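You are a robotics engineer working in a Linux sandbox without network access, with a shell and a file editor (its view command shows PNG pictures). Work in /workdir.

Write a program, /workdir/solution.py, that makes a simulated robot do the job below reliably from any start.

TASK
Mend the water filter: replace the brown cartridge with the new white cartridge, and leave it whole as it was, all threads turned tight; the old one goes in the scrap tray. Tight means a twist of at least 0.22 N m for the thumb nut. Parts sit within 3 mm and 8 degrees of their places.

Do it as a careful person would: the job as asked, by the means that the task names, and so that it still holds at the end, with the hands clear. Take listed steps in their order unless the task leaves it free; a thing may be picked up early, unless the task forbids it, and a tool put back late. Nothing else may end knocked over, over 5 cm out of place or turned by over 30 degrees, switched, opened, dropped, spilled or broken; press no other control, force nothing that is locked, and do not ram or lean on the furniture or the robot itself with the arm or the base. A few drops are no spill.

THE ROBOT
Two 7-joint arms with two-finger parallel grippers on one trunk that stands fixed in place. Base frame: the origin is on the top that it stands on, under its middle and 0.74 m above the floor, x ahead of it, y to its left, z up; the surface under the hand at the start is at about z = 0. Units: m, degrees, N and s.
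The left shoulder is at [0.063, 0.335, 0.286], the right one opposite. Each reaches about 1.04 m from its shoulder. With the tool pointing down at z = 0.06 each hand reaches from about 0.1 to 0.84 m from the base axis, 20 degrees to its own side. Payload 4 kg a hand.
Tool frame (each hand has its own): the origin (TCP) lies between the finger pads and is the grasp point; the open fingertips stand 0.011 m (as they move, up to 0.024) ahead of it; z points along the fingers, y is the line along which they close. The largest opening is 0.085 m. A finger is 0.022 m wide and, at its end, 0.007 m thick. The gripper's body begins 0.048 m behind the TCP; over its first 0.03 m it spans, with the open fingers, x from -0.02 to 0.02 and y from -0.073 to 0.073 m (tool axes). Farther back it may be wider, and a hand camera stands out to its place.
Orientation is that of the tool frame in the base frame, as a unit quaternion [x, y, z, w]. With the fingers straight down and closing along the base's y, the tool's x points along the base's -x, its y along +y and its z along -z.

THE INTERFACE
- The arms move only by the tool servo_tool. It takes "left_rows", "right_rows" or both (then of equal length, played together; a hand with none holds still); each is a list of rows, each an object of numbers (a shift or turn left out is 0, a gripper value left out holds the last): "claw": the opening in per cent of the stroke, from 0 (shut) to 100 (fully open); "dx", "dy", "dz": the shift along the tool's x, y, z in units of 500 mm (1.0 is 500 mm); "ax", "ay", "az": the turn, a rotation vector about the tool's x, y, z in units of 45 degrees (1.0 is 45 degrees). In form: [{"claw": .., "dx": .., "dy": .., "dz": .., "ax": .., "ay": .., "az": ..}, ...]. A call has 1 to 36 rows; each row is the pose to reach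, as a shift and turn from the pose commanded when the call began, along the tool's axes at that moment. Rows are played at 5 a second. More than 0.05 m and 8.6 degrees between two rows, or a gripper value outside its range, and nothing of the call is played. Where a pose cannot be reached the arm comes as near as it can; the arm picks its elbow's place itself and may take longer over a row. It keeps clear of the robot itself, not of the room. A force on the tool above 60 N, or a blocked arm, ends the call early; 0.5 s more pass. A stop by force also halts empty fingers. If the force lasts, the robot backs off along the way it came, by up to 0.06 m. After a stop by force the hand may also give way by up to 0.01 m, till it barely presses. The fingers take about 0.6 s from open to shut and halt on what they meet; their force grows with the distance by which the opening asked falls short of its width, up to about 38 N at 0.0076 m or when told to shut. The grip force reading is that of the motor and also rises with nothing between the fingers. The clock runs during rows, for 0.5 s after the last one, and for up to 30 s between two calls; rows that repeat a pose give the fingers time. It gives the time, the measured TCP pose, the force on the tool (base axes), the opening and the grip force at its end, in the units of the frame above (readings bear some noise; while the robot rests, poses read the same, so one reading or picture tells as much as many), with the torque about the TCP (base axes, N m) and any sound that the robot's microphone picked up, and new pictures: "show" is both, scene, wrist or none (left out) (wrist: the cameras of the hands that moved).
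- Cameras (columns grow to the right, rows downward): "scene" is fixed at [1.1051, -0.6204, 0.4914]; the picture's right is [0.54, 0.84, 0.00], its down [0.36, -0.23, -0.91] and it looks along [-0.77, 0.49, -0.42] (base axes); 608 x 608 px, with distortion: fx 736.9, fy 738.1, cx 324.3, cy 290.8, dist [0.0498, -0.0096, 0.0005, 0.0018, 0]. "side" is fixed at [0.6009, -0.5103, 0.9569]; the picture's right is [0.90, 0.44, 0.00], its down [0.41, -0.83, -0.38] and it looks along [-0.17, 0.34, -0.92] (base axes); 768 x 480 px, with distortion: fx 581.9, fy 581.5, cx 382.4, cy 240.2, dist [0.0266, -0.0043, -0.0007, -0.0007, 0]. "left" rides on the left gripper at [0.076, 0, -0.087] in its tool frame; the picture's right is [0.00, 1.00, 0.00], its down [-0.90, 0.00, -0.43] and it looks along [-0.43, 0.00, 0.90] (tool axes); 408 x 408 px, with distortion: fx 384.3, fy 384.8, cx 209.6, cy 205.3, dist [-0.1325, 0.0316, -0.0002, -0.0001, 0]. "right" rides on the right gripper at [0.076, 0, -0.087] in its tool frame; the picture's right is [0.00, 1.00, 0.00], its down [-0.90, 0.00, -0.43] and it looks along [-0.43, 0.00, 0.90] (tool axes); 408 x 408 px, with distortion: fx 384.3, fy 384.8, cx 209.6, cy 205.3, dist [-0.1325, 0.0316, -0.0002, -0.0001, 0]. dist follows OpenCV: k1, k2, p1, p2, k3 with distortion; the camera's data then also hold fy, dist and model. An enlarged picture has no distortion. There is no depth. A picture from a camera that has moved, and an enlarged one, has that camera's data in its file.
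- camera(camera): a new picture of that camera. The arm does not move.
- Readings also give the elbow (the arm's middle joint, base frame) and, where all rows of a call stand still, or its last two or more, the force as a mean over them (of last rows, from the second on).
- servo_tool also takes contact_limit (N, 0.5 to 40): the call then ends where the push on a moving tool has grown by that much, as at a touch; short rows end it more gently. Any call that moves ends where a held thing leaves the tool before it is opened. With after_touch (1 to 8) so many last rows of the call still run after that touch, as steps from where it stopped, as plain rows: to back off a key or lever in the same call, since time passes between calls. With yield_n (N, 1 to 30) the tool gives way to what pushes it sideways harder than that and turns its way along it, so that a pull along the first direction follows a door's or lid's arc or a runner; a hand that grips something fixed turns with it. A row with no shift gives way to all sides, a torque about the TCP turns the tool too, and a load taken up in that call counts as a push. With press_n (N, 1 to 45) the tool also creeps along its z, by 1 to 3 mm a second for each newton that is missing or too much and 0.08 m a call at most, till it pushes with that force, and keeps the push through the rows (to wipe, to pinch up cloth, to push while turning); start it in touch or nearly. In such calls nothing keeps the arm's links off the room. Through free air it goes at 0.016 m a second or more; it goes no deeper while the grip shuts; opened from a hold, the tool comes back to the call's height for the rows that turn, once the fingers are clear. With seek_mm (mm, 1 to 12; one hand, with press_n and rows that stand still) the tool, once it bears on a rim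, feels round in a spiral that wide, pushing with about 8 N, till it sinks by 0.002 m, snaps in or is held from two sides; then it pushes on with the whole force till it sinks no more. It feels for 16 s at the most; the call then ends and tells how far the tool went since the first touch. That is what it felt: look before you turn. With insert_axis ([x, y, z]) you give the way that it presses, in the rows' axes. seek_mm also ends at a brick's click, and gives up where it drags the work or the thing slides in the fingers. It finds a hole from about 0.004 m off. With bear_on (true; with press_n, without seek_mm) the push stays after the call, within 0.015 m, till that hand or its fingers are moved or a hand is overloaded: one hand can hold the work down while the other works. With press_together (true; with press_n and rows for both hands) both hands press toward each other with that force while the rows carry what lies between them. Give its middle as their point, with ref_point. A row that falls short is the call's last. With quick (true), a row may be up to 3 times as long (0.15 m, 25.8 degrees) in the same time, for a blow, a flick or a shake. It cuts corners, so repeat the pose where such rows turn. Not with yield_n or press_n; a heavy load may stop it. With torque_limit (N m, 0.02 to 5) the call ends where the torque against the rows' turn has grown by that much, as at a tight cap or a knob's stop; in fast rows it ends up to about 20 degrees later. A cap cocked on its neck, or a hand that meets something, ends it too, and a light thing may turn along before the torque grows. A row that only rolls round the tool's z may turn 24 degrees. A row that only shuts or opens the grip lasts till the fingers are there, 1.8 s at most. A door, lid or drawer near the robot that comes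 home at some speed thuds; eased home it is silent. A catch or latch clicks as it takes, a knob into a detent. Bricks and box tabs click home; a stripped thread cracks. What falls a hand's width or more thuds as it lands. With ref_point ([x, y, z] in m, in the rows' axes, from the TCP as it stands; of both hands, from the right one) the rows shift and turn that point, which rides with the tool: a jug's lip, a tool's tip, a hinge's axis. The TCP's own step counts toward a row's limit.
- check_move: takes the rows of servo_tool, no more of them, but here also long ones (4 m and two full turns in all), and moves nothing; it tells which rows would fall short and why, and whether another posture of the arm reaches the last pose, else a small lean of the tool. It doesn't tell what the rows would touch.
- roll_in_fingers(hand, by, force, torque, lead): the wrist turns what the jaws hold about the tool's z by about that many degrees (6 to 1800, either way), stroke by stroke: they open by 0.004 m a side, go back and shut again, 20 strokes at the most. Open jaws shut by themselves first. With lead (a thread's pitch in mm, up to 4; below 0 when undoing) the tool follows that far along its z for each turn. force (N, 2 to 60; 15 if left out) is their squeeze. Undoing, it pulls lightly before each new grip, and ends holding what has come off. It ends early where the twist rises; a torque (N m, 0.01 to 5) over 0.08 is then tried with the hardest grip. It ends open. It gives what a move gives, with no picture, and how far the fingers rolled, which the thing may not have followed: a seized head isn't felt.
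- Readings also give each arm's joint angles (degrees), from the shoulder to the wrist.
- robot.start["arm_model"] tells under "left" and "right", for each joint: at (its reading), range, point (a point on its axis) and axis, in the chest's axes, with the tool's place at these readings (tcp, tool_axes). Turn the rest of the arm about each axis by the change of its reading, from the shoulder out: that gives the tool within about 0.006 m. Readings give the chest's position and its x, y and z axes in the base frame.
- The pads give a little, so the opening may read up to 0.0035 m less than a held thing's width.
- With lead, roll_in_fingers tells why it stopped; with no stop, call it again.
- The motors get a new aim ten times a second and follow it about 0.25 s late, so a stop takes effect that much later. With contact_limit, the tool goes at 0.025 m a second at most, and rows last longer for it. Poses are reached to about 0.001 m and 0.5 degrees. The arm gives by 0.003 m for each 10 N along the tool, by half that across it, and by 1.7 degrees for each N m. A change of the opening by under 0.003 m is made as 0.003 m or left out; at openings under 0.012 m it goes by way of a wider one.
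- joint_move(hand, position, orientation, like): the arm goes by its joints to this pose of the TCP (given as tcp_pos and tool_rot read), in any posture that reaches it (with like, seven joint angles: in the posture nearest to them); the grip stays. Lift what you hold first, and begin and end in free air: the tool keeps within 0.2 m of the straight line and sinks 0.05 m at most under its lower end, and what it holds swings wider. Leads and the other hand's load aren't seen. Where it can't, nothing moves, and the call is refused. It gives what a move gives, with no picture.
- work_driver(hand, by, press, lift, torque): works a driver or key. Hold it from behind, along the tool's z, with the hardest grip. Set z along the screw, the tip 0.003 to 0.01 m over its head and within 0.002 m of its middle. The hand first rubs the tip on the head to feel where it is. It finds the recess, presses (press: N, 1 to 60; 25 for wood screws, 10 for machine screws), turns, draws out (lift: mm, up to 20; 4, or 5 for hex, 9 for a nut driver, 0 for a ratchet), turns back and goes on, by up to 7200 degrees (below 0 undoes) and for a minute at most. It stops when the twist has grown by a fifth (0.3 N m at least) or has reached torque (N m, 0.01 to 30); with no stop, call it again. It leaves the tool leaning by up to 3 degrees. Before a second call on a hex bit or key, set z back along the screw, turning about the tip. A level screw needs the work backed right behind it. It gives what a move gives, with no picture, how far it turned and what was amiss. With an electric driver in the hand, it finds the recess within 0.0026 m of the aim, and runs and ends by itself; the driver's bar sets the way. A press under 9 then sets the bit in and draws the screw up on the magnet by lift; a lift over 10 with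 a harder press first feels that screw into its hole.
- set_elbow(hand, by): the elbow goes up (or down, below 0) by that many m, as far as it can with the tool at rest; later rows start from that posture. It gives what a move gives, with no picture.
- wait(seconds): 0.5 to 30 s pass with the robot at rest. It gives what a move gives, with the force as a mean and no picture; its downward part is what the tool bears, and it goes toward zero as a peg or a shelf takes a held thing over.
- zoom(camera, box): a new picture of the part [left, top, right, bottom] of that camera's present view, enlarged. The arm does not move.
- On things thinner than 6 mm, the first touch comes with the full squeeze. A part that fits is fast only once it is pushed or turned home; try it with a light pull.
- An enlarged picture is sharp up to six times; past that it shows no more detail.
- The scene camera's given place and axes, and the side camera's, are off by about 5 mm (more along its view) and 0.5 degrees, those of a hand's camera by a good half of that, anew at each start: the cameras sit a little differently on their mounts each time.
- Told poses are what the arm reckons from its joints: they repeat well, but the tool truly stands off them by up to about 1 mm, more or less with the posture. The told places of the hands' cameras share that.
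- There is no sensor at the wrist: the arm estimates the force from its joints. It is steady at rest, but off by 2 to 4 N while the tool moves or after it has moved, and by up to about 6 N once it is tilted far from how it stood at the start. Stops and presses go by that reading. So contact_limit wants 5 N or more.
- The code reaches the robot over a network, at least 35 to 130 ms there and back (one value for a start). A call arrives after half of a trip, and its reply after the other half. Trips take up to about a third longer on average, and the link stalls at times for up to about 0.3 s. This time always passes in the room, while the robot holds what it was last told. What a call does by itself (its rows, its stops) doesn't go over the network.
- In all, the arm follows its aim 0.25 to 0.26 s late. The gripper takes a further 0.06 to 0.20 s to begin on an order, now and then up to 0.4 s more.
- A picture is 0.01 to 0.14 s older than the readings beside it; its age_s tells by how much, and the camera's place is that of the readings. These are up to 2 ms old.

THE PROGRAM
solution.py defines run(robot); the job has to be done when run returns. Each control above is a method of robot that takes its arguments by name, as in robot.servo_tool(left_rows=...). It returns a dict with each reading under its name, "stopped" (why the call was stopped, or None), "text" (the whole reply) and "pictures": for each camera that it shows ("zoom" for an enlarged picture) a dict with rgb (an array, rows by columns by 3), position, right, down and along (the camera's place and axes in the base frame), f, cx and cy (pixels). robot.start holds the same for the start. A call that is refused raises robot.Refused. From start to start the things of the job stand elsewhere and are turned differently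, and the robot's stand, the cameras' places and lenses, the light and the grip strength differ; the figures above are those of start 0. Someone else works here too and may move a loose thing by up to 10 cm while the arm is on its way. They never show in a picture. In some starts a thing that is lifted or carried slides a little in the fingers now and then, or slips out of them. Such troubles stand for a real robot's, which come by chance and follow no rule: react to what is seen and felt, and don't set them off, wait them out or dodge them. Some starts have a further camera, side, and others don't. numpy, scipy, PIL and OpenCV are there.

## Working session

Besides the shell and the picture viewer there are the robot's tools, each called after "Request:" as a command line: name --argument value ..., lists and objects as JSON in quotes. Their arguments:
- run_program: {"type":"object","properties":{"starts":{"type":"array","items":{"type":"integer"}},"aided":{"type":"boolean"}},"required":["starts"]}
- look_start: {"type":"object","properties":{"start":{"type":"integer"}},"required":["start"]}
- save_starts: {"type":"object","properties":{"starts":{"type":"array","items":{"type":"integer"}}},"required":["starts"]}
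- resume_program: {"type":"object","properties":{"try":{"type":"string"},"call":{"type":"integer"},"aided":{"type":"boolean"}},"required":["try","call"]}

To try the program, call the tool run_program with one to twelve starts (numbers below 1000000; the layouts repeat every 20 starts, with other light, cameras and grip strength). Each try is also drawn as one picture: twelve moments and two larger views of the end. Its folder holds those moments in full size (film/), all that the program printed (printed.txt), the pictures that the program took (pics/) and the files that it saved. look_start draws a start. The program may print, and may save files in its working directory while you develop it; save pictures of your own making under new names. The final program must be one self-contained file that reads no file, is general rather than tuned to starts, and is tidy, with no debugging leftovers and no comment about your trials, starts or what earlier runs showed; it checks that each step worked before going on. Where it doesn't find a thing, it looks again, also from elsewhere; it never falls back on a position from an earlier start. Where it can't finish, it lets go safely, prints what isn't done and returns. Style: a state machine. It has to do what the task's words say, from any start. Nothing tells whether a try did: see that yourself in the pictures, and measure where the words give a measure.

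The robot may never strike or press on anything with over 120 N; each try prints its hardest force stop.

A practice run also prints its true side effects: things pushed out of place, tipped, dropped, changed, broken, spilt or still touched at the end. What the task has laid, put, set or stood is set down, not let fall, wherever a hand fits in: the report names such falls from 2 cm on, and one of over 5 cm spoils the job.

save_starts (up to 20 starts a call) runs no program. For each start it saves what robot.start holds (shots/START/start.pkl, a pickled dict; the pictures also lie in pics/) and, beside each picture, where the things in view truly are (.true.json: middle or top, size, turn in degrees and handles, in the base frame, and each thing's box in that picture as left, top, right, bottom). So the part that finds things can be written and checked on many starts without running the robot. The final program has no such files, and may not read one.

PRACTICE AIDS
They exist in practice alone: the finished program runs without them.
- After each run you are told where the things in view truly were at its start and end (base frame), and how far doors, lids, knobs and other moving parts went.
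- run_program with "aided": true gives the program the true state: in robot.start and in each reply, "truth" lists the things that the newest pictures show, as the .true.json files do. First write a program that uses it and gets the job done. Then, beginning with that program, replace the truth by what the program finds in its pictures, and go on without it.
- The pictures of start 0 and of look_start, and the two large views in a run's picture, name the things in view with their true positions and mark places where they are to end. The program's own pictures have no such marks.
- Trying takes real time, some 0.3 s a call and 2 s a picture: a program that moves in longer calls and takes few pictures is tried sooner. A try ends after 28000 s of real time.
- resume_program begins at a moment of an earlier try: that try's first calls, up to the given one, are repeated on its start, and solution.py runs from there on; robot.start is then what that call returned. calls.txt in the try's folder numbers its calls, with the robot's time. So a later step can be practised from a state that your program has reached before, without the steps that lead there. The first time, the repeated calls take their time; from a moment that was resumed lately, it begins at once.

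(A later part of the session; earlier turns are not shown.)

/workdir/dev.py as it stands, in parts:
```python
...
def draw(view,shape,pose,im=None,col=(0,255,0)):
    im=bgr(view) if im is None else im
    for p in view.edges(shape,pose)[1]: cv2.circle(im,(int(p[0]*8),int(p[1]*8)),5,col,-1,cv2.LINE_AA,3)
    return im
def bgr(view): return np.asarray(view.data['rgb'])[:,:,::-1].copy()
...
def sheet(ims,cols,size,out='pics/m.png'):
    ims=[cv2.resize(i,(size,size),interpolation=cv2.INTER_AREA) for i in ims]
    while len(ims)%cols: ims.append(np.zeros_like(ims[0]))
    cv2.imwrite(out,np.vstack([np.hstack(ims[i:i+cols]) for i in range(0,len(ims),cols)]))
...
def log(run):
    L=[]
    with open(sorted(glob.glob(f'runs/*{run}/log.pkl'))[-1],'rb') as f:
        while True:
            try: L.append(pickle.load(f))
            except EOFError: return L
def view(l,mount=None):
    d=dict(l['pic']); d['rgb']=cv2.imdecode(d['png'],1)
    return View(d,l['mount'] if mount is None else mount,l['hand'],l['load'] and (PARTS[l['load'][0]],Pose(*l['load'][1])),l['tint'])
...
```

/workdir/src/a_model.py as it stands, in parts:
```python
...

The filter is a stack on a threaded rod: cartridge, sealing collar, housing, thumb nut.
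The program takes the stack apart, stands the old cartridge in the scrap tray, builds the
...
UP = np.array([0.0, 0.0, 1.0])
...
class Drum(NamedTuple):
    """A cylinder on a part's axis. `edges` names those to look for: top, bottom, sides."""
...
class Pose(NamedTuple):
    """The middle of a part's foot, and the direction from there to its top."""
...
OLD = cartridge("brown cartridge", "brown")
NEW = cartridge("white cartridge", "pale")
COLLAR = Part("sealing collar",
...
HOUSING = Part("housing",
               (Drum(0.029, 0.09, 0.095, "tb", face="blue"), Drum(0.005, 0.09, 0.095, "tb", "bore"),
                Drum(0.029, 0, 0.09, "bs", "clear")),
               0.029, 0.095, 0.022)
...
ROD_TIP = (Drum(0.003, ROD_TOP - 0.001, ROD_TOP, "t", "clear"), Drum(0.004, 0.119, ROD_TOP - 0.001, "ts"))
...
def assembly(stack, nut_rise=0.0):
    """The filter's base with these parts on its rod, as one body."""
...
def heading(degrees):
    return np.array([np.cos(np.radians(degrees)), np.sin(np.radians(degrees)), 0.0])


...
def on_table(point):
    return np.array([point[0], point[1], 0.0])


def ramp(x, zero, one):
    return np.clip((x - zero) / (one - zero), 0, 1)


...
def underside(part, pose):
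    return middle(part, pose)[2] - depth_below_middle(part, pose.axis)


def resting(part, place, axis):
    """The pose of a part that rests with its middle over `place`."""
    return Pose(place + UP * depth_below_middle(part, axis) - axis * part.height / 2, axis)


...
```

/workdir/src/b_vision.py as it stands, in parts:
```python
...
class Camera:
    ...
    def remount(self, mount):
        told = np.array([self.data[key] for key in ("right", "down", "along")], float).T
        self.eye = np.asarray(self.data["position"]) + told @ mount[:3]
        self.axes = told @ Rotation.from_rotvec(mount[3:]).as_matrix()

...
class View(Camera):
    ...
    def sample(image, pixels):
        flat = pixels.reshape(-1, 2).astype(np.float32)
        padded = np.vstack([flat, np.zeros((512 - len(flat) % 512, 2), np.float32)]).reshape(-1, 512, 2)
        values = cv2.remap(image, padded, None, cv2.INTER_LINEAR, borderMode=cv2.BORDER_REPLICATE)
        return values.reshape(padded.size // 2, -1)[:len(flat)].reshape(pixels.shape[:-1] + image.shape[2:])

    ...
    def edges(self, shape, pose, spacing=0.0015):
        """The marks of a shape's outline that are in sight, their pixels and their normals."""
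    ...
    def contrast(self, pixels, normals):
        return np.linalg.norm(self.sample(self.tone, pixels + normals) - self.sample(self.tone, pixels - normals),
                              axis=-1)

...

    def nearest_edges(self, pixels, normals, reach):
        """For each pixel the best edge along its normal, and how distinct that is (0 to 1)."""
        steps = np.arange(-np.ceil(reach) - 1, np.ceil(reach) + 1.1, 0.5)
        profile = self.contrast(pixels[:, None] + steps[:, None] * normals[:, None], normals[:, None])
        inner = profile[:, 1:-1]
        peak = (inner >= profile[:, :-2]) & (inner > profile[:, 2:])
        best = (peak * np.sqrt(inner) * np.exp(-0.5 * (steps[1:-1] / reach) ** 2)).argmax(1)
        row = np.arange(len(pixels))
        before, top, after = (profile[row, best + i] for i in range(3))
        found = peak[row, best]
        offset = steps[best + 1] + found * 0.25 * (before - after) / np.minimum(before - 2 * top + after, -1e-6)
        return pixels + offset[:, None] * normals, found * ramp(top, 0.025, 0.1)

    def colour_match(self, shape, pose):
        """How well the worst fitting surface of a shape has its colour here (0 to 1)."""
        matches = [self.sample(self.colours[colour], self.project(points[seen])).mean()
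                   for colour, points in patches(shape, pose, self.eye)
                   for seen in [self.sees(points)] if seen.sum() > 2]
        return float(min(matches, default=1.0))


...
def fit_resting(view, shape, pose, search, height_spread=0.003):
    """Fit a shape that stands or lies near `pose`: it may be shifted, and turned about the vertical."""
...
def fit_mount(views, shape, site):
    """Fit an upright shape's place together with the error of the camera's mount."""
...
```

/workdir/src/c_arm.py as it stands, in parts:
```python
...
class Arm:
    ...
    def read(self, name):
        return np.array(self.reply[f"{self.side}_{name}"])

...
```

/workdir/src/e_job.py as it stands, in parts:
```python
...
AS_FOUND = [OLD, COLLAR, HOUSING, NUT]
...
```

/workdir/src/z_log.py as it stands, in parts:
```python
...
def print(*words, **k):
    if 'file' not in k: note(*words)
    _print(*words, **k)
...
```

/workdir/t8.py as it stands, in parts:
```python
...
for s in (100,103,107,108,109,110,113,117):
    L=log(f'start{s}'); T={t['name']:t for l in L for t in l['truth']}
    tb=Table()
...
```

```bash
cd /workdir; cat > t9.py <<'E'
from dev import *
CAP=Drum(0.029,0.112,0.117,'tb'); KNOB=Drum(0.0168,0.122,0.136,'tbs')
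def joint(vs,c,shape):
    return fit_mount(vs,shape,c)
rows=[]
for s in (100,103,107,108,109,110,113,117):
    L=log(f'start{s}'); T={t['name']:t for l in L for t in l['truth']}
    c=on_table(T['thumb nut']['centre']); w=np.array(T['white cartridge']['centre']); lying=w[2]<0.03
    ax=heading(T['white cartridge']['yaw']+90) if lying else UP
    out=f'{s}'
    for name,shape in (('all',assembly(AS_FOUND).shape),('cap+nut',(CAP,KNOB)),('cap',(CAP._replace(edges='t'),KNOB._replace(edges='')))):
        vs=[view(L[i]) for i in (4,5,6,7)]
        f=fit_mount(vs,shape,c); m=f.values[3:]
        g=fit_resting(view(L[8],m),NEW.shape,resting(NEW,on_table(w)+0.01*UP*(not lying),ax),0.008,0.01)
        out+=f' | {name} {f.edges:.2f} mz {m[2]*1000:5.1f} my {m[1]*1000:4.1f} pitch {np.degrees(m[3]):5.2f} wz {(underside(NEW,g.pose)-0.01*(not lying))*1000:4.1f}'
        if name=='cap+nut':
            best=[]
            for z in (0.016,0.018,0.02,0.021,0.022,0.023):
                for r in np.arange(0.061,0.067,0.00025):
                    sc=0
                    for v in vs:
                        v.remount(m); mk,px,n=v.edges((Drum(r,0.003,z,'t'),HOUSING.shape[0]._replace(low=0.022,high=0.117,edges='')),f.pose)
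                        sc+=v.contrast(px,n).mean()
                    best.append((sc,r,z))
            rows.append([b[0] for b in best])
    print(out)
R=np.mean(rows,0).reshape(6,-1); print(np.arange(61,67,0.25)); print(R)
E
python3 t9.py
```

```text
100 | all 0.71 mz  -3.8 my  0.3 pitch -0.05 wz  2.0 | cap+nut 0.90 mz  -3.6 my -0.7 pitch -0.35 wz  1.8 | cap 0.98 mz  -3.3 my -1.2 pitch -0.52 wz  1.6
103 | all 0.71 mz  -3.8 my -2.5 pitch -0.50 wz  2.2 | cap+nut 0.88 mz  -4.2 my -3.3 pitch -0.76 wz  2.5 | cap 0.96 mz  -3.8 my -3.7 pitch -0.88 wz  2.2
107 | all 0.77 mz  -5.0 my  0.6 pitch -0.32 wz  3.1 | cap+nut 0.90 mz  -4.8 my  0.1 pitch -0.45 wz  2.8 | cap 0.96 mz  -4.5 my -0.3 pitch -0.57 wz  2.6
108 | all 0.72 mz  -1.9 my  1.0 pitch  0.35 wz  3.1 | cap+nut 0.90 mz  -2.0 my  0.0 pitch  0.03 wz  3.1 | cap 0.99 mz  -1.8 my -0.5 pitch -0.13 wz  2.9
109 | all 0.77 mz   3.6 my  1.2 pitch -0.47 wz  2.7 | cap+nut 0.91 mz   3.7 my  0.9 pitch -0.57 wz  2.6 | cap 0.97 mz   3.9 my  0.6 pitch -0.69 wz  2.3
110 | all 0.83 mz  -2.6 my  0.8 pitch  0.17 wz  1.3 | cap+nut 0.91 mz  -2.7 my  0.3 pitch  0.02 wz  1.3 | cap 0.97 mz  -2.4 my -0.0 pitch -0.09 wz  1.1
113 | all 0.79 mz  -2.2 my -3.0 pitch -0.58 wz  2.4 | cap+nut 0.91 mz  -2.5 my -3.3 pitch -0.69 wz  2.6 | cap 0.96 mz  -2.2 my -3.6 pitch -0.79 wz  2.3
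117 | all 0.84 mz  -1.0 my -2.2 pitch -0.45 wz  1.4 | cap+nut 0.93 mz  -1.3 my -2.4 pitch -0.54 wz  1.6 | cap 0.96 mz  -1.0 my -2.8 pitch -0.65 wz  1.2
[61.   61.25 61.5  61.75 62.   62.25 62.5  62.75 63.   63.25 63.5  63.75 64.   64.25 64.5  64.75 65.   65.25 65.5  65.75 66.   66.25 66.5  66.75]
[[0.11 0.11 0.11 0.12 0.13 0.14 0.17 0.2  0.24 0.28 0.33 0.38 0.45 0.53 0.6  0.66 0.72 0.78 0.85 0.91 0.94 0.94 0.9  0.84 0.76]
 [0.1  0.1  0.1  0.1  0.11 0.13 0.15 0.2  0.25 0.32 0.39 0.48 0.58 0.68 0.77 0.85 0.93 1.01 1.08 1.09 1.04 0.95 0.81 0.66 0.52]
 [0.12 0.12 0.12 0.13 0.14 0.16 0.19 0.25 0.34 0.45 0.59 0.73 0.85 0.93 0.98 1.06 1.16 1.21 1.16 1.01 0.8  0.59 0.42 0.3  0.23]
 [0.11 0.12 0.12 0.12 0.13 0.15 0.2  0.29 0.41 0.57 0.72 0.87 0.96 1.01 1.08 1.18 1.25 1.22 1.06 0.84 0.61 0.43 0.32 0.26 0.22]
 [0.1  0.1  0.11 0.12 0.13 0.17 0.24 0.37 0.54 0.72 0.88 0.98 1.03 1.08 1.17 1.25 1.22 1.06 0.82 0.57 0.39 0.27 0.22 0.2  0.19]
 [0.11 0.11 0.11 0.12 0.15 0.22 0.33 0.5  0.69 0.87 1.   1.06 1.09 1.16 1.22 1.2  1.05 0.82 0.57 0.37 0.24 0.18 0.17 0.16 0.17]]
```

```bash
cd /workdir; cat > t10.py <<'E'
from dev import *
L=log('013_start124')
ims=[]
v=view(L[30]); ims.append(draw(v,assembly([]).shape,Pose(np.array([0.4459,-0.1301,0]),UP)))
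v=view(L[31]); ims.append(draw(v,ROD_TIP,Pose(np.array([0.4469,-0.1298,0]),UP)))
ims+=[bgr(view(L[i])) for i in (32,34,25,6)]
for i in (29,32,34,25):
    v=view(L[i]); print(i,[round(float(t[300,204]),2) for t in v.tints],v.wood_tint)
sheet(ims,3,480)
E
python3 t10.py
```

```text
29 [124.32, -0.19, -0.07] -0.3115776777267456
32 [91.49, -0.05, -0.0] -0.3115776777267456
34 [121.54, -0.05, -0.01] -0.3115776777267456
25 [57.03, -0.1, -0.05] -0.3115776777267456
```

View /workdir/pics/m.png

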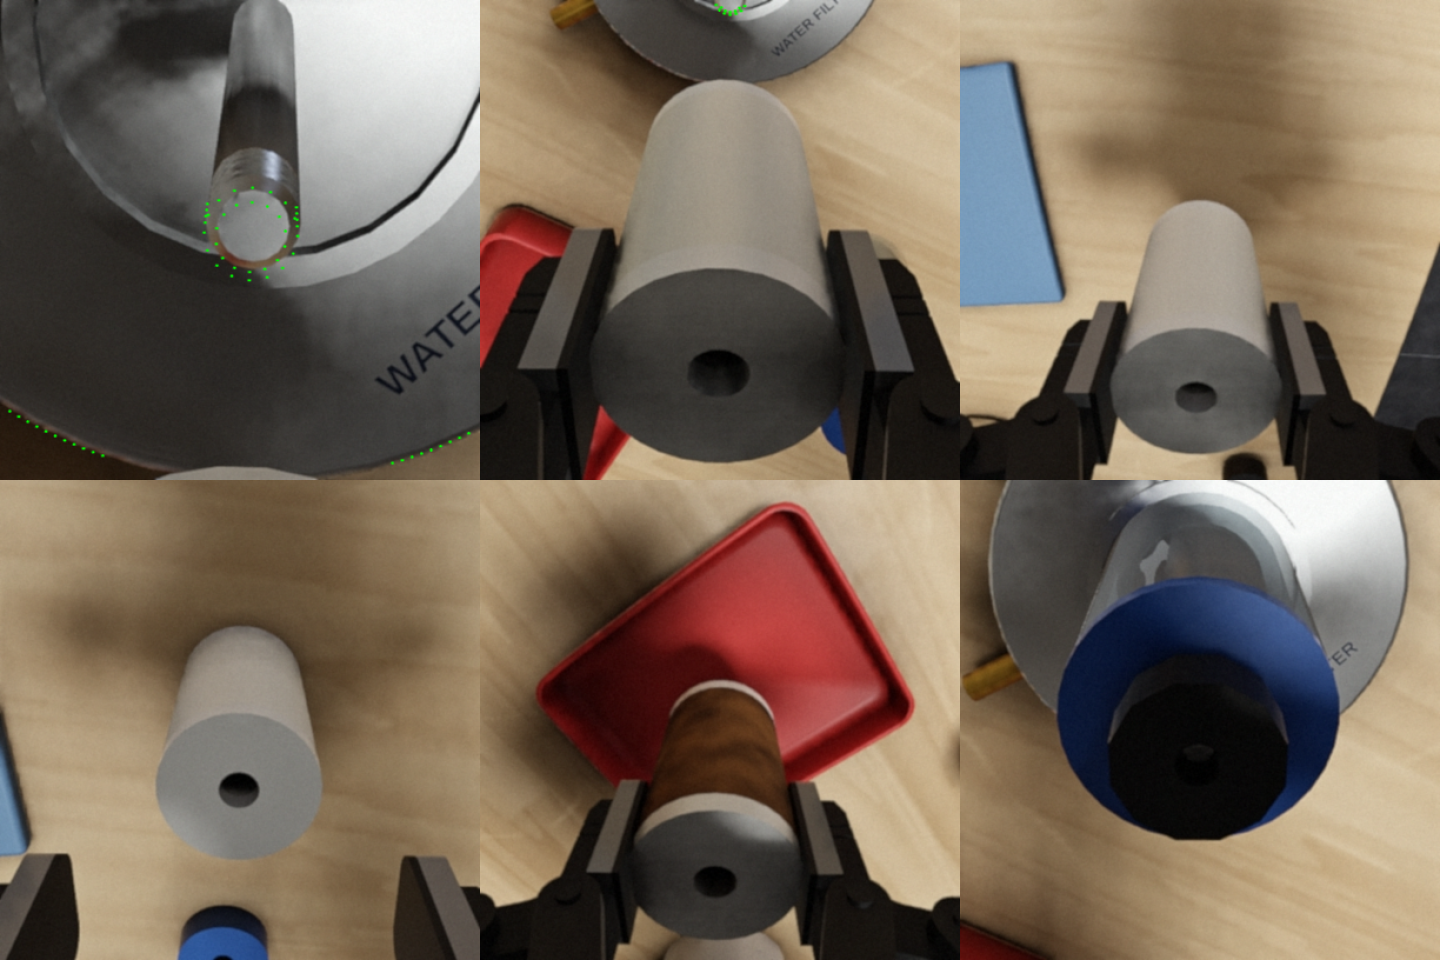

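```bash
cd /workdir; python3 - <<'E'
s=open('src/b_vision.py').read()
old=s[s.index('    def nearest_edges(self'):s.index('    def colour_match(self')]
new='''    def nearest_edges(self, pixels, normals, reach):
        """For each pixel the best edge along its normal, and how distinct that is (0 to 1).

        The edge is chosen by contrast, but placed by plain brightness, which favours neither side.
        """
        steps = np.arange(-np.ceil(reach) - 2, np.ceil(reach) + 2.1, 0.5)
        line, across = pixels[:, None] + steps[:, None] * normals[:, None], normals[:, None]
        contrast = self.contrast(line, across)
        slope = np.linalg.norm(self.sample(self.smooth, line + across) - self.sample(self.smooth, line - across), axis=-1)
        inner, row = steps[1:-1], np.arange(len(pixels))
        peaks = (contrast[:, 1:-1] >= contrast[:, :-2]) & (contrast[:, 1:-1] > contrast[:, 2:])
        chosen = (peaks * np.sqrt(contrast[:, 1:-1]) * np.exp(-0.5 * (inner / reach) ** 2)).argmax(1)
        best = (slope[:, 1:-1] * (abs(inner - inner[chosen, None]) <= 1.5)).argmax(1)
        before, top, after = (slope[row, best + i] for i in range(3))
        offset = inner[best] + np.clip(0.25 * (before - after) / np.minimum(before - 2 * top + after, -1e-6), -0.25, 0.25)
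        return pixels + offset[:, None] * normals, peaks[row, chosen] * ramp(contrast[row, chosen + 1], 0.025, 0.1)

'''
s=s.replace(old,new); open('src/b_vision.py','w').write(s)
E
python3 t9.py | cut -c1-190
```

```text
100 | all 0.74 mz  -2.2 my -0.1 pitch -0.15 wz  0.1 | cap+nut 0.92 mz  -2.1 my -0.4 pitch -0.24 wz  0.0 | cap 0.95 mz  -1.8 my -0.6 pitch -0.30 wz -0.2
103 | all 0.78 mz  -2.5 my -2.2 pitch -0.37 wz  0.3 | cap+nut 0.91 mz  -2.6 my -3.0 pitch -0.64 wz  0.4 | cap 0.94 mz  -2.4 my -3.1 pitch -0.65 wz  0.2
107 | all 0.78 mz  -3.4 my  0.6 pitch -0.28 wz  0.8 | cap+nut 0.92 mz  -3.4 my  0.4 pitch -0.34 wz  0.8 | cap 0.95 mz  -3.2 my  0.3 pitch -0.36 wz  0.6
108 | all 0.74 mz  -0.5 my  0.9 pitch  0.34 wz  0.9 | cap+nut 0.92 mz  -0.4 my  0.3 pitch  0.18 wz  0.8 | cap 0.97 mz  -0.1 my  0.1 pitch  0.10 wz  0.5
109 | all 0.81 mz   5.0 my  1.4 pitch -0.40 wz  0.7 | cap+nut 0.93 mz   4.9 my  1.2 pitch -0.46 wz  0.8 | cap 0.95 mz   5.1 my  1.1 pitch -0.49 wz  0.6
110 | all 0.78 mz  -1.6 my  0.8 pitch  0.21 wz -0.6 | cap+nut 0.93 mz  -1.4 my  0.5 pitch  0.12 wz -0.7 | cap 0.96 mz  -1.2 my  0.4 pitch  0.08 wz -0.9
113 | all 0.82 mz  -1.2 my -2.7 pitch -0.49 wz  0.7 | cap+nut 0.94 mz  -1.2 my -3.1 pitch -0.60 wz  0.6 | cap 0.95 mz  -1.0 my -3.2 pitch -0.62 wz  0.4
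117 | all 0.85 mz  -0.2 my -2.0 pitch -0.37 wz  0.2 | cap+nut 0.94 mz  -0.1 my -2.3 pitch -0.45 wz  0.0 | cap 0.95 mz   0.1 my -2.3 pitch -0.47 wz -0.2
[61.   61.25 61.5  61.75 62.   62.25 62.5  62.75 63.   63.25 63.5  63.75 64.   64.25 64.5  64.75 65.   65.25 65.5  65.75 66.   66.25 66.5  66.75]
[[0.1  0.1  0.1  0.11 0.12 0.14 0.17 0.21 0.26 0.31 0.38 0.45 0.53 0.61 0.68 0.75 0.82 0.9  0.96 0.99 0.97 0.91 0.83 0.74 0.62]
 [0.09 0.09 0.09 0.09 0.11 0.13 0.17 0.23 0.3  0.39 0.49 0.6  0.71 0.8  0.87 0.96 1.05 1.11 1.11 1.04 0.91 0.75 0.59 0.45 0.33]
 [0.11 0.11 0.11 0.12 0.14 0.17 0.23 0.33 0.46 0.61 0.76 0.88 0.96 1.01 1.1  1.19 1.24 1.15 0.96 0.73 0.51 0.35 0.25 0.18 0.16]
 [0.1  0.1  0.11 0.11 0.14 0.18 0.28 0.42 0.59 0.76 0.9  0.99 1.03 1.1  1.21 1.26 1.19 1.   0.74 0.51 0.35 0.25 0.21 0.19 0.19]
 [0.09 0.1  0.11 0.12 0.16 0.24 0.38 0.56 0.75 0.91 1.01 1.05 1.11 1.19 1.24 1.18 0.99 0.74 0.5  0.32 0.22 0.17 0.16 0.16 0.16]
 [0.1  0.11 0.12 0.15 0.22 0.35 0.53 0.72 0.9  1.02 1.08 1.12 1.17 1.21 1.15 0.98 0.74 0.51 0.33 0.21 0.15 0.14 0.14 0.14 0.15]]
```

```bash
cd /workdir && ls && ls src && wc -l src/* && cat mk.sh && cat src/a_model.py src/b_vision.py
```

```text
dev.py
e1.py
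e2.py
e3.py
e4.py
e5.py
e6.py
e7.py
lib.py
m4.npy
mk.sh
mont.py
ov.py
pics
runs
shots
solution.py
src
start0
t1.py
t10.py
t2.py
t3.py
t4.py
t5.py
t6.py
t7.py
t8.py
t9.py
vis.py
a_model.py
b_vision.py
c_arm.py
d_table.py
e_job.py
z_log.py
  224 src/a_model.py
  311 src/b_vision.py
  173 src/c_arm.py
  161 src/d_table.py
  578 src/e_job.py
   42 src/z_log.py
 1489 total
#!/bin/bash
# development build: sources + hooks
cd /workdir; cat src/[a-x]_*.py "$@" src/z_log.py > solution.py; python3 -c "import solution"
"""Replace the cartridge of a counter-top water filter, with the right arm.

The filter is a stack on a threaded rod: cartridge, sealing collar, housing, thumb nut.
The program takes the stack apart, stands the old cartridge in the scrap tray, builds the
stack up again round the new one and tightens the nut. Every part is a body of revolution,
so the hand camera finds it by fitting its outline to the edges in the picture.
"""
import itertools
from dataclasses import dataclass
from enum import Enum, auto
from functools import cached_property
from typing import NamedTuple

import cv2
import numpy as np
from scipy.spatial.transform import Rotation

UP = np.array([0.0, 0.0, 1.0])


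# ------------------------------------------------------------------ the things of the job

class Drum(NamedTuple):
    """A cylinder on a part's axis. `edges` names those to look for: top, bottom, sides."""
    radius: float
    low: float
    high: float
    edges: str
    kind: str = "solid"         # solid, clear (hides nothing) or bore
    face: str = None            # colour of its ends
    wall: str = None            # colour of its side


class Pose(NamedTuple):
    """The middle of a part's foot, and the direction from there to its top."""
    foot: np.ndarray
    axis: np.ndarray


@dataclass(frozen=True)
class Part:
    name: str
    shape: tuple
    radius: float
    height: float
    seat: float = 0.0           # height of its foot over the table when it is fitted
    neck: float = 0.0           # the length at its foot that is too slim for the fingers
    reversible: bool = False    # both ends are alike


def cartridge(name, wall):
    shape = (Drum(0.02, 0, 0.076, "tbs", face="white", wall=wall), Drum(0.0047, 0, 0.076, "tb", "bore"))
    return Part(name, shape, 0.02, 0.076, 0.022, reversible=True)


OLD = cartridge("brown cartridge", "brown")
NEW = cartridge("white cartridge", "pale")
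COLLAR = Part("sealing collar",
              (Drum(0.018, 0, 0.014, "tbs", face="blue", wall="blue"), Drum(0.0045, 0, 0.014, "tb", "bore")),
              0.018, 0.014, 0.098, reversible=True)
HOUSING = Part("housing",
               (Drum(0.029, 0.09, 0.095, "tb", face="blue"), Drum(0.005, 0.09, 0.095, "tb", "bore"),
                Drum(0.029, 0, 0.09, "bs", "clear")),
               0.029, 0.095, 0.022)
NUT = Part("thumb nut",
           (Drum(0.0168, 0.005, 0.019, "tbs", face="black", wall="black"), Drum(0.011, 0, 0.005, "bs")),
           0.0168, 0.019, 0.117, neck=0.003)

ROD_TOP = 0.1295
ROD_TIP = (Drum(0.003, ROD_TOP - 0.001, ROD_TOP, "t", "clear"), Drum(0.004, 0.119, ROD_TOP - 0.001, "ts"))
BASE_RIM = (Drum(0.065, 0.003, 0.02, "t"),)
BASE_RADIUS, BASE_TOP = 0.065, 0.022
SPOUT_REACH, SPOUT_TOP = 0.108, 0.078
PITCH = 0.00125
TRAY_FLOOR, TRAY_RIM = 0.004, 0.03
BOARD_TOP = 0.01
LEAFLET_TOP = 0.27


def assembly(stack, nut_rise=0.0):
    """The filter's base with these parts on its rod, as one body."""
    shape = list(BASE_RIM if NUT in stack else BASE_RIM + ROD_TIP)
    for part in stack:
        seat = part.seat + nut_rise * (part == NUT)
        shape += [d._replace(low=d.low + seat, high=d.high + seat,
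                             edges=d.edges if part == stack[-1] or (part, d.kind) == (HOUSING, "solid") else "")
                  for d in part.shape]
    return Part("filter", tuple(shape), BASE_RADIUS, NUT.seat + NUT.height)


# ------------------------------------------------------------------ geometry

def unit(v):
    return v / np.maximum(np.linalg.norm(v, axis=-1, keepdims=True), 1e-9)


def heading(degrees):
    return np.array([np.cos(np.radians(degrees)), np.sin(np.radians(degrees)), 0.0])


def bearing(v):
    return np.degrees(np.arctan2(v[1], v[0]))


def turn(axis, degrees):
    return Rotation.from_rotvec(np.asarray(axis, float) * degrees, degrees=True).as_matrix()


def angle_between(a, b):
    return np.degrees(np.arccos(np.clip(a @ b, -1, 1)))


def on_table(point):
    return np.array([point[0], point[1], 0.0])


def ramp(x, zero, one):
    return np.clip((x - zero) / (one - zero), 0, 1)


def middle(part, pose):
    return pose.foot + pose.axis * part.height / 2


def depth_below_middle(part, axis):
    """How far under its middle a part reaches."""
    return abs(axis[2]) * part.height / 2 + part.radius * np.sqrt(max(0.0, 1 - axis[2] ** 2))


def underside(part, pose):
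    return middle(part, pose)[2] - depth_below_middle(part, pose.axis)


def resting(part, place, axis):
    """The pose of a part that rests with its middle over `place`."""
    return Pose(place + UP * depth_below_middle(part, axis) - axis * part.height / 2, axis)


def to_tool(pose, tcp, axes):
    return Pose(axes.T @ (pose.foot - tcp), axes.T @ pose.axis)


def from_tool(pose, tcp, axes):
    return Pose(tcp + axes @ pose.foot, axes @ pose.axis)


def cross_axes(axis):
    u = unit(np.cross([0.3, 0.9, 0.31], axis))
    return u, np.cross(axis, u)


def surface_points(marks, pose):
    """Points and tangents for rows of (drum, radius, angle, height, runs along the axis)."""
    u, v = cross_axes(pose.axis)
    cos, sin = np.cos(marks[:, 2:3]), np.sin(marks[:, 2:3])
    points = pose.foot + marks[:, 1:2] * (cos * u + sin * v) + marks[:, 3:4] * pose.axis
    return points, np.where(marks[:, 4:5] > 0, pose.axis, cos * v - sin * u)


def hidden(points, eye, shape, pose, own=None):
    """Which points lie behind a solid drum of this shape (other than their own)."""
    result = np.zeros(len(points), bool)
    solids = [(i, d) for i, d in enumerate(shape) if d.kind == "solid"]
    if own is not None and len(solids) == 1 and len(shape) <= 2:
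        return result
    ray = points + (0.2 * np.linspace(0.05, 1, 70) ** 2)[:, None, None] * unit(eye - points) - pose.foot
    height = ray @ pose.axis
    radius = np.sqrt(np.maximum((ray ** 2).sum(-1) - height ** 2, 0))
    for i, drum in solids:
        inside = (radius < drum.radius + 0.0005) & (height > drum.low + 0.0001) & (height < drum.high + 0.0002)
        result |= inside.any(0) & (True if own is None else own != i)
    return result


def eye_in_part(eye, pose):
    """The eye's distance from a part's axis, angle round it and height along it."""
    u, v = cross_axes(pose.axis)
    e = eye - pose.foot
    return np.hypot(e @ u, e @ v), np.arctan2(e @ v, e @ u), e @ pose.axis


def outline(shape, pose, eye, spacing):
    """Marks along the edges of a shape that are seen from `eye`."""
    distance, toward, level = eye_in_part(eye, pose)
    marks = []
    for i, drum in enumerate(shape):
        near_side = np.arccos(min(1.0, drum.radius / max(distance, 1e-6)))
        angles = np.linspace(-np.pi, np.pi, max(14, int(2 * np.pi * drum.radius / spacing)), endpoint=False)
        for letter, height, faces_eye in (("b", drum.low, level < drum.low), ("t", drum.high, level > drum.high)):
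            if letter in drum.edges and (faces_eye or drum.kind != "bore"):
                marks += [(i, drum.radius, toward + a, height, 0) for a in angles if faces_eye or abs(a) < near_side]
        if "s" in drum.edges and near_side > 0:
            marks += [(i, drum.radius, toward + side * near_side, height, 1) for side in (-1, 1)
                      for height in np.arange(drum.low + spacing / 2, drum.high, 1.5 * spacing)]
    marks = np.array(marks).reshape(-1, 5)
    return marks[~hidden(surface_points(marks, pose)[0], eye, shape, pose, marks[:, 0])]


def patches(shape, pose, eye):
    """(colour, points) for the coloured surfaces of a shape that are seen from `eye`."""
    distance, toward, level = eye_in_part(eye, pose)
    for i, drum in enumerate(shape):
        found = []
        if drum.face and drum.edges and not drum.low - 0.2 * distance < level < drum.high + 0.2 * distance:
            height = drum.high if level > drum.high else drum.low
            colour = "pale" if drum.face == "white" and abs(pose.axis[2]) < 0.5 else drum.face
            found.append((colour, [(i, 0.75 * drum.radius, a, height, 0) for a in np.arange(12) * np.pi / 6]))
        facing = (distance - drum.radius) / np.hypot(distance, level)
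        if drum.wall and drum.edges and facing > max(0.12, 0.008 / (drum.high - drum.low)):
            colour = "white" if drum.wall == "pale" and abs(pose.axis[2]) < 0.5 else drum.wall
            found.append((colour, [(i, drum.radius, toward + a, drum.low + share * (drum.high - drum.low), 0)
                                   for a in (-0.5, 0, 0.5) for share in (0.3, 0.5, 0.7)]))
        for colour, marks in found:
            points = surface_points(np.array(marks), pose)[0]
            points = points[~hidden(points, eye, shape, pose, np.full(len(points), i))]
            if len(points):
                yield colour, points


def fingertip(gap):
    """How far the fingertips stand ahead of the TCP at this opening."""
    return float(np.interp(gap, [0, 0.034, 0.058, 0.085], [0.024, 0.023, 0.019, 0.011]))


# ------------------------------------------------------------------ pictures

class Camera:
    """The hand camera at one moment. `mount` corrects its told place (shift, turn)."""

    def __init__(self, data, mount):
        self.data = data
        self.remount(mount)

    def remount(self, mount):
        told = np.array([self.data[key] for key in ("right", "down", "along")], float).T
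        self.eye = np.asarray(self.data["position"]) + told @ mount[:3]
        self.axes = told @ Rotation.from_rotvec(mount[3:]).as_matrix()

    def project(self, points):
        local = (points - self.eye) @ self.axes
        flat = local[..., :2] / np.maximum(local[..., 2:], 1e-3)
        if self.data.get("dist") is not None:
            r2 = np.minimum((flat ** 2).sum(-1, keepdims=True), 1.5)
            flat = flat * (1 + self.data["dist"][0] * r2 + self.data["dist"][1] * r2 ** 2)
        return flat * [self.data["f"], self.data.get("fy") or self.data["f"]] + [self.data["cx"], self.data["cy"]]

    def pixels_per_metre(self, point):
        return self.data["f"] / max((point - self.eye) @ self.axes[:, 2], 0.03)


class View(Camera):
    """A picture of the hand camera, with the hand (TCP, axes, opening) and load that hide a part of it."""

    def __init__(self, data, mount, hand, load=None, wood_tint=None):
        super().__init__(data, mount)
        self.hand, self.load, self.known_tint = hand, load, wood_tint
        self.smooth = cv2.GaussianBlur(np.asarray(data["rgb"], np.float32), (0, 0), 1.0)
        log = np.log(self.smooth + 25)
        self.tone = np.dstack([log.mean(2), 2 * (log[..., 2] - log[..., 0]), 2 * (log[..., 1] - log[..., 0])])

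    @cached_property
    def tints(self):
        """Brightness, blue against red, and green against red."""
        log = np.log(self.smooth + 10)
        return self.smooth.mean(2), log[..., 2] - log[..., 0], log[..., 1] - log[..., 0]

    @cached_property
    def wood_tint(self):
        light, blue, green = self.tints
        wood = (light > 110) & (blue < -0.1) & (blue > -0.8) & (green > 0.65 * blue)
        if self.known_tint is not None or not wood.any():
            return self.known_tint or -0.35
        return float(np.median(blue[wood]))

    @cached_property
    def colours(self):
        """For each colour name, how well each pixel fits it (0 to 1)."""
        light, blue, green = self.tints
        wood = self.wood_tint
        reddish = ramp(green - 0.65 * blue, -0.05, -0.15) * ramp(green, -0.25, -0.4)
        return {
            "blue": ramp(blue, 0.1, 0.35),
            "black": ramp(light, 125, 85) * ramp(abs(blue + 0.1), 0.55, 0.35),
            "white": ramp(blue, 1.15 * wood, 0.7 * wood) * ramp(blue, 0.25, 0.15) * ramp(light, 55, 80),
            "pale": ramp(blue, -0.9, -0.7) * ramp(blue, 0.35, 0.2) * ramp(light, 35, 55),
            "brown": ramp(blue, wood - 0.15, wood - 0.35) * ramp(light, 150, 120),
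            "red": reddish,
            "paper": ramp(blue, 0.65 * wood, 0.5 * wood) * ramp(blue, 0.2, 0.12) * ramp(light, 90, 110),
            "wood": (ramp(blue, 0.35 * wood, 0.5 * wood) * ramp(blue, -1.05, -0.95)
                     * ramp(light, 35, 50) * (1 - reddish)),
        }

    @cached_property
    def plain_wood(self):
        """Wood with no sharp edge on it."""
        steep = np.linalg.norm(np.dstack(np.gradient(self.tone, axis=(0, 1))), axis=2) > 0.07
        return (self.colours["wood"] * ~steep).astype(np.float32)

    def edge_maps(self, slack):
        """For eight directions: is there an edge across that direction within `slack` pixels?"""
        down, right = np.gradient(self.tone, axis=(0, 1))
        slopes = [np.linalg.norm(np.cos(a) * right + np.sin(a) * down, axis=2) for a in np.arange(8) * np.pi / 8]
        disc = cv2.getStructuringElement(cv2.MORPH_ELLIPSE, (2 * slack + 1, 2 * slack + 1))
        return np.array([cv2.dilate(ramp(slopes[i] - slopes[(i + 4) % 8], 0.008, 0.04).astype(np.float32), disc)
                         for i in range(8)])

    @staticmethod
    def sample(image, pixels):
        flat = pixels.reshape(-1, 2).astype(np.float32)
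        padded = np.vstack([flat, np.zeros((512 - len(flat) % 512, 2), np.float32)]).reshape(-1, 512, 2)
        values = cv2.remap(image, padded, None, cv2.INTER_LINEAR, borderMode=cv2.BORDER_REPLICATE)
        return values.reshape(padded.size // 2, -1)[:len(flat)].reshape(pixels.shape[:-1] + image.shape[2:])

    def sees(self, points):
        """Which points (n by 3) lie in the picture, and behind neither a finger nor the load."""
        pixels = self.project(points)
        rows, columns = self.smooth.shape[:2]
        seen = (pixels > 3).all(-1) & (pixels < [columns - 4, rows - 4]).all(-1)
        tcp, axes, gap = self.hand
        eye, local = (self.eye - tcp) @ axes, (points - tcp) @ axes
        for x in (0.013, 0.0, -0.013):
            share = np.clip((x - eye[0]) / np.minimum(local[:, 0] - eye[0], -1e-6), 0, 1)
            at = eye + share[:, None] * (local - eye)
            seen &= ~((abs(at[:, 1]) > gap / 2 - 0.0015) & (abs(at[:, 0]) < 0.0135)
                      & (at[:, 2] < fingertip(gap) + 0.002))
        if self.load:
            part, pose = self.load
            for height in np.linspace(0, part.height, 12):
                to_disc = pose.foot + height * pose.axis - self.eye
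                ray = unit(points - self.eye)
                with np.errstate(divide="ignore", invalid="ignore"):
                    at = ray * ((to_disc @ pose.axis) / (ray @ pose.axis))[:, None]
                    seen &= ~(np.linalg.norm(at - to_disc, axis=1) < part.radius + 0.003)
        return seen

    def edges(self, shape, pose, spacing=0.0015):
        """The marks of a shape's outline that are in sight, their pixels and their normals."""
        marks = outline(shape, pose, self.eye, spacing)
        points, tangents = surface_points(marks, pose)
        seen = self.sees(points)
        pixels = self.project(points[seen])
        along = unit(self.project(points[seen] + 1e-4 * tangents[seen]) - pixels)
        return marks[seen], pixels, along[:, ::-1] * [-1, 1]

    def contrast(self, pixels, normals):
        return np.linalg.norm(self.sample(self.tone, pixels + normals) - self.sample(self.tone, pixels - normals),
                              axis=-1)

    def best_shift(self, pixels, normals, reach):
        """The shift of an outline, up to `reach` pixels, that lays most of it on edges."""
        steps = np.linspace(-reach, reach, 2 * int(min(reach / 1.5, 22) + 1) + 1)
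        shifts = np.stack(np.meshgrid(steps, steps), -1).reshape(-1, 2)
        some = slice(None, None, max(1, len(pixels) // 120))
        width = max(1.0, 0.75 * (steps[1] - steps[0]))
        score = np.minimum(self.contrast(pixels[some] + shifts[:, None], width * normals[some]), 0.3).sum(1)
        return shifts[score.argmax()]

    def nearest_edges(self, pixels, normals, reach):
        """For each pixel the best edge along its normal, and how distinct that is (0 to 1).

        The edge is chosen by contrast, but placed by plain brightness, which favours neither side.
        """
        steps = np.arange(-np.ceil(reach) - 2, np.ceil(reach) + 2.1, 0.5)
        line, across = pixels[:, None] + steps[:, None] * normals[:, None], normals[:, None]
        contrast = self.contrast(line, across)
        slope = np.linalg.norm(self.sample(self.smooth, line + across) - self.sample(self.smooth, line - across), axis=-1)
        inner, row = steps[1:-1], np.arange(len(pixels))
        peaks = (contrast[:, 1:-1] >= contrast[:, :-2]) & (contrast[:, 1:-1] > contrast[:, 2:])
        chosen = (peaks * np.sqrt(contrast[:, 1:-1]) * np.exp(-0.5 * (inner / reach) ** 2)).argmax(1)
        best = (slope[:, 1:-1] * (abs(inner - inner[chosen, None]) <= 1.5)).argmax(1)
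        before, top, after = (slope[row, best + i] for i in range(3))
        offset = inner[best] + np.clip(0.25 * (before - after) / np.minimum(before - 2 * top + after, -1e-6), -0.25, 0.25)
        return pixels + offset[:, None] * normals, peaks[row, chosen] * ramp(contrast[row, chosen + 1], 0.025, 0.1)

    def colour_match(self, shape, pose):
        """How well the worst fitting surface of a shape has its colour here (0 to 1)."""
        matches = [self.sample(self.colours[colour], self.project(points[seen])).mean()
                   for colour, points in patches(shape, pose, self.eye)
                   for seen in [self.sees(points)] if seen.sum() > 2]
        return float(min(matches, default=1.0))


class Fit(NamedTuple):
    pose: Pose
    values: np.ndarray
    edges: float                # the share of the outline that lies on edges
    colour: float

    @property
    def score(self):
        return self.edges * (0.4 + 0.6 * self.colour)

    @property
    def good(self):
        return self.edges > 0.5 and self.colour > 0.35


def fit_outline(views, shape, pose_of, spreads, search=0.0):
    """Fit a shape to the edges in the views.

    `pose_of` turns a vector of small changes into the shape's pose; `spreads` tells how large each
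    change may well be, and `search` how far (m) from the unchanged pose the shape may lie.
    """
    spreads = np.asarray(spreads, float)
    values = np.zeros(len(spreads))
    for step, reach in enumerate((0.002, 0.0015, 0.001, 0.0007, 0.0005, 0.0005)):
        pose, matches = pose_of(values), []
        for view in views:
            scale = view.pixels_per_metre(pose.foot + pose.axis * shape[0].high)
            marks, pixels, normals = view.edges(shape, pose, max(0.0012, 2.5 / scale))
            if len(marks) < 16:
                return Fit(pose, values, 0.0, 0.0)
            if step == 0 and search:
                pixels = pixels + view.best_shift(pixels, normals, search * scale)
            targets, weights = view.nearest_edges(pixels, normals, max(reach * scale, 1.5))
            matches.append((view, marks, targets, normals / max(0.0005 * scale, 0.9), weights))

        def misses(trial):
            moved = pose_of(trial)
            return np.concatenate([((view.project(surface_points(marks, moved)[0]) - targets) * across).sum(1)
                                   for view, marks, targets, across, _ in matches])

        distinct = np.concatenate([match[-1] for match in matches])
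        now = misses(values)
        slopes = np.stack([(misses(values + 0.01 * change) - now) / 0.01 for change in np.diag(spreads)], 1)
        change = np.zeros(len(spreads))
        for round_ in range(5):
            weights = distinct if step == round_ == 0 else distinct / (1 + 2 * (now + slopes @ change) ** 2)
            change = np.linalg.solve(slopes.T @ (weights[:, None] * slopes) + 2 * np.eye(len(spreads)),
                                     -slopes.T @ (weights * now) - 2 * values / spreads)
        values = values + change * spreads
    share = float((distinct * (abs(misses(values)) < 1)).mean())
    pose = pose_of(values)
    return Fit(pose, values, share, max(view.colour_match(shape, pose) for view in views))


def fit_resting(view, shape, pose, search, height_spread=0.003):
    """Fit a shape that stands or lies near `pose`: it may be shifted, and turned about the vertical."""
    pivot = pose.axis * max(drum.high for drum in shape) / 2

    def pose_of(values):
        swing = turn(UP, values[3])
        return Pose(pose.foot + values[:3] + pivot - swing @ pivot, swing @ pose.axis)

    return fit_outline([view], shape, pose_of, [0.02, 0.02, height_spread, 15], search)


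def fit_loose(view, part, pose):
    """Fit a part that rests near `pose`, on the table or on anything flat that lies on it."""
    free = fit_resting(view, part.shape, pose, 0.008, 0.01)
    found = underside(part, free.pose)
    level = min((0.0, TRAY_FLOOR, BOARD_TOP, BASE_TOP), key=lambda level: abs(level - found))
    if abs(level - found) > 0.003:
        return free
    sight = free.pose.foot - view.eye
    return fit_resting(view, part.shape, Pose(free.pose.foot + sight * (level - found) / sight[2], free.pose.axis),
                       0.0, 0.0005)


def fit_held(view, part, expected):
    """Fit the part in the fingers, where it may have slid or swung. The pose is in the tool's axes."""
    tcp, axes, gap = view.hand
    pivot = (fingertip(gap) - 0.008) * UP

    def in_tool(values):
        swing = turn([0, 1, 0], values[3]) @ turn([1, 0, 0], values[4])
        return Pose(pivot + swing @ (expected.foot - pivot) + values[:3], swing @ expected.axis)

    fits = []
    for slide, swing in itertools.product((0, 0.007, 0.014), (0, -12, 12, -25, 25)):
        start = np.array([*(-slide * axes[2] * [1, 0, 1]), swing, 0])
        fit = fit_outline([view], part.shape, lambda values: from_tool(in_tool(start + values), tcp, axes),
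                          [0.005, 0.0007, 0.005, 8, 0.7], 0.005)
        fits.append(fit._replace(pose=in_tool(start + fit.values)))
        if fit.edges > 0.85:
            break
    return max(fits, key=lambda fit: fit.score)


def fit_mount(views, shape, site):
    """Fit an upright shape's place together with the error of the camera's mount."""
    def pose_of(values):
        for view in views:
            view.remount(values[3:])
        return Pose(site + values[:3], UP)

    return fit_outline(views, shape, pose_of, [0.01, 0.01, 0.0005] + [0.003] * 3 + [0.006] * 3, 0.01)


def resting_axes(part, may_lie):
    """The ways in which a part can rest on a level surface."""
    if not may_lie:
        return [UP]
    around = 180 if part.reversible else 360
    lying = [heading(a) for a in np.arange(0, around, 10 if part.height > 0.05 else 20)]
    return [UP] + ([] if part.reversible else [-UP]) + lying


def detect(view, part, places, may_lie=True):
    """Search the places (points on a surface) for a part; the fits come best first."""
    places = places[view.sees(places + UP * min(part.height / 2, part.radius))]
    if not len(places):
        return []
    scale = view.pixels_per_metre(places.mean(0) + UP * part.height / 2)
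    maps = view.edge_maps(max(1, round(0.003 * scale)))
    last = np.array(maps.shape[:0:-1]) - 1
    cells = np.unique(np.floor(places[:, :2] / 0.06), axis=0, return_inverse=True)[1].ravel()
    guesses = []
    for cell, axis in itertools.product(range(cells.max() + 1), resting_axes(part, may_lie)):
        spots = places[cells == cell]
        pose = resting(part, spots.mean(0), axis)
        shifts = (spots - spots.mean(0))[:, None]
        colour = np.ones(len(spots))
        for name, points in patches(part.shape, pose, view.eye):
            colour = np.minimum(colour, view.sample(view.colours[name], view.project(points + shifts)).mean(1))
        likely = colour > 0.3
        if not likely.any():
            continue
        marks, _, normals = view.edges(part.shape, pose, max(0.003, part.radius / 8))
        if len(marks) < 16:
            continue
        pixels = np.clip(view.project(surface_points(marks, pose)[0] + shifts[likely]).round(), 0, last).astype(int)
        direction = np.round(np.arctan2(normals[:, 1], normals[:, 0]) / (np.pi / 8)).astype(int) % 8
        scores = maps[direction, pixels[..., 1], pixels[..., 0]].mean(1) * (0.5 + 0.5 * colour[likely])
        guesses.append((scores.max(), resting(part, spots[likely][scores.argmax()], axis)))
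    guesses.sort(key=lambda guess: -guess[0])
    tried = []
    for _, pose in guesses:
        alike = [p for p in tried if np.linalg.norm(middle(part, p) - middle(part, pose)) < 0.02
                 and angle_between(p.axis, pose.axis) < 25]
        if not alike and len(tried) < 10:
            tried.append(pose)
    return sorted((fit_resting(view, part.shape, pose, 0.004, 0.002) for pose in tried), key=lambda fit: -fit.score)
```

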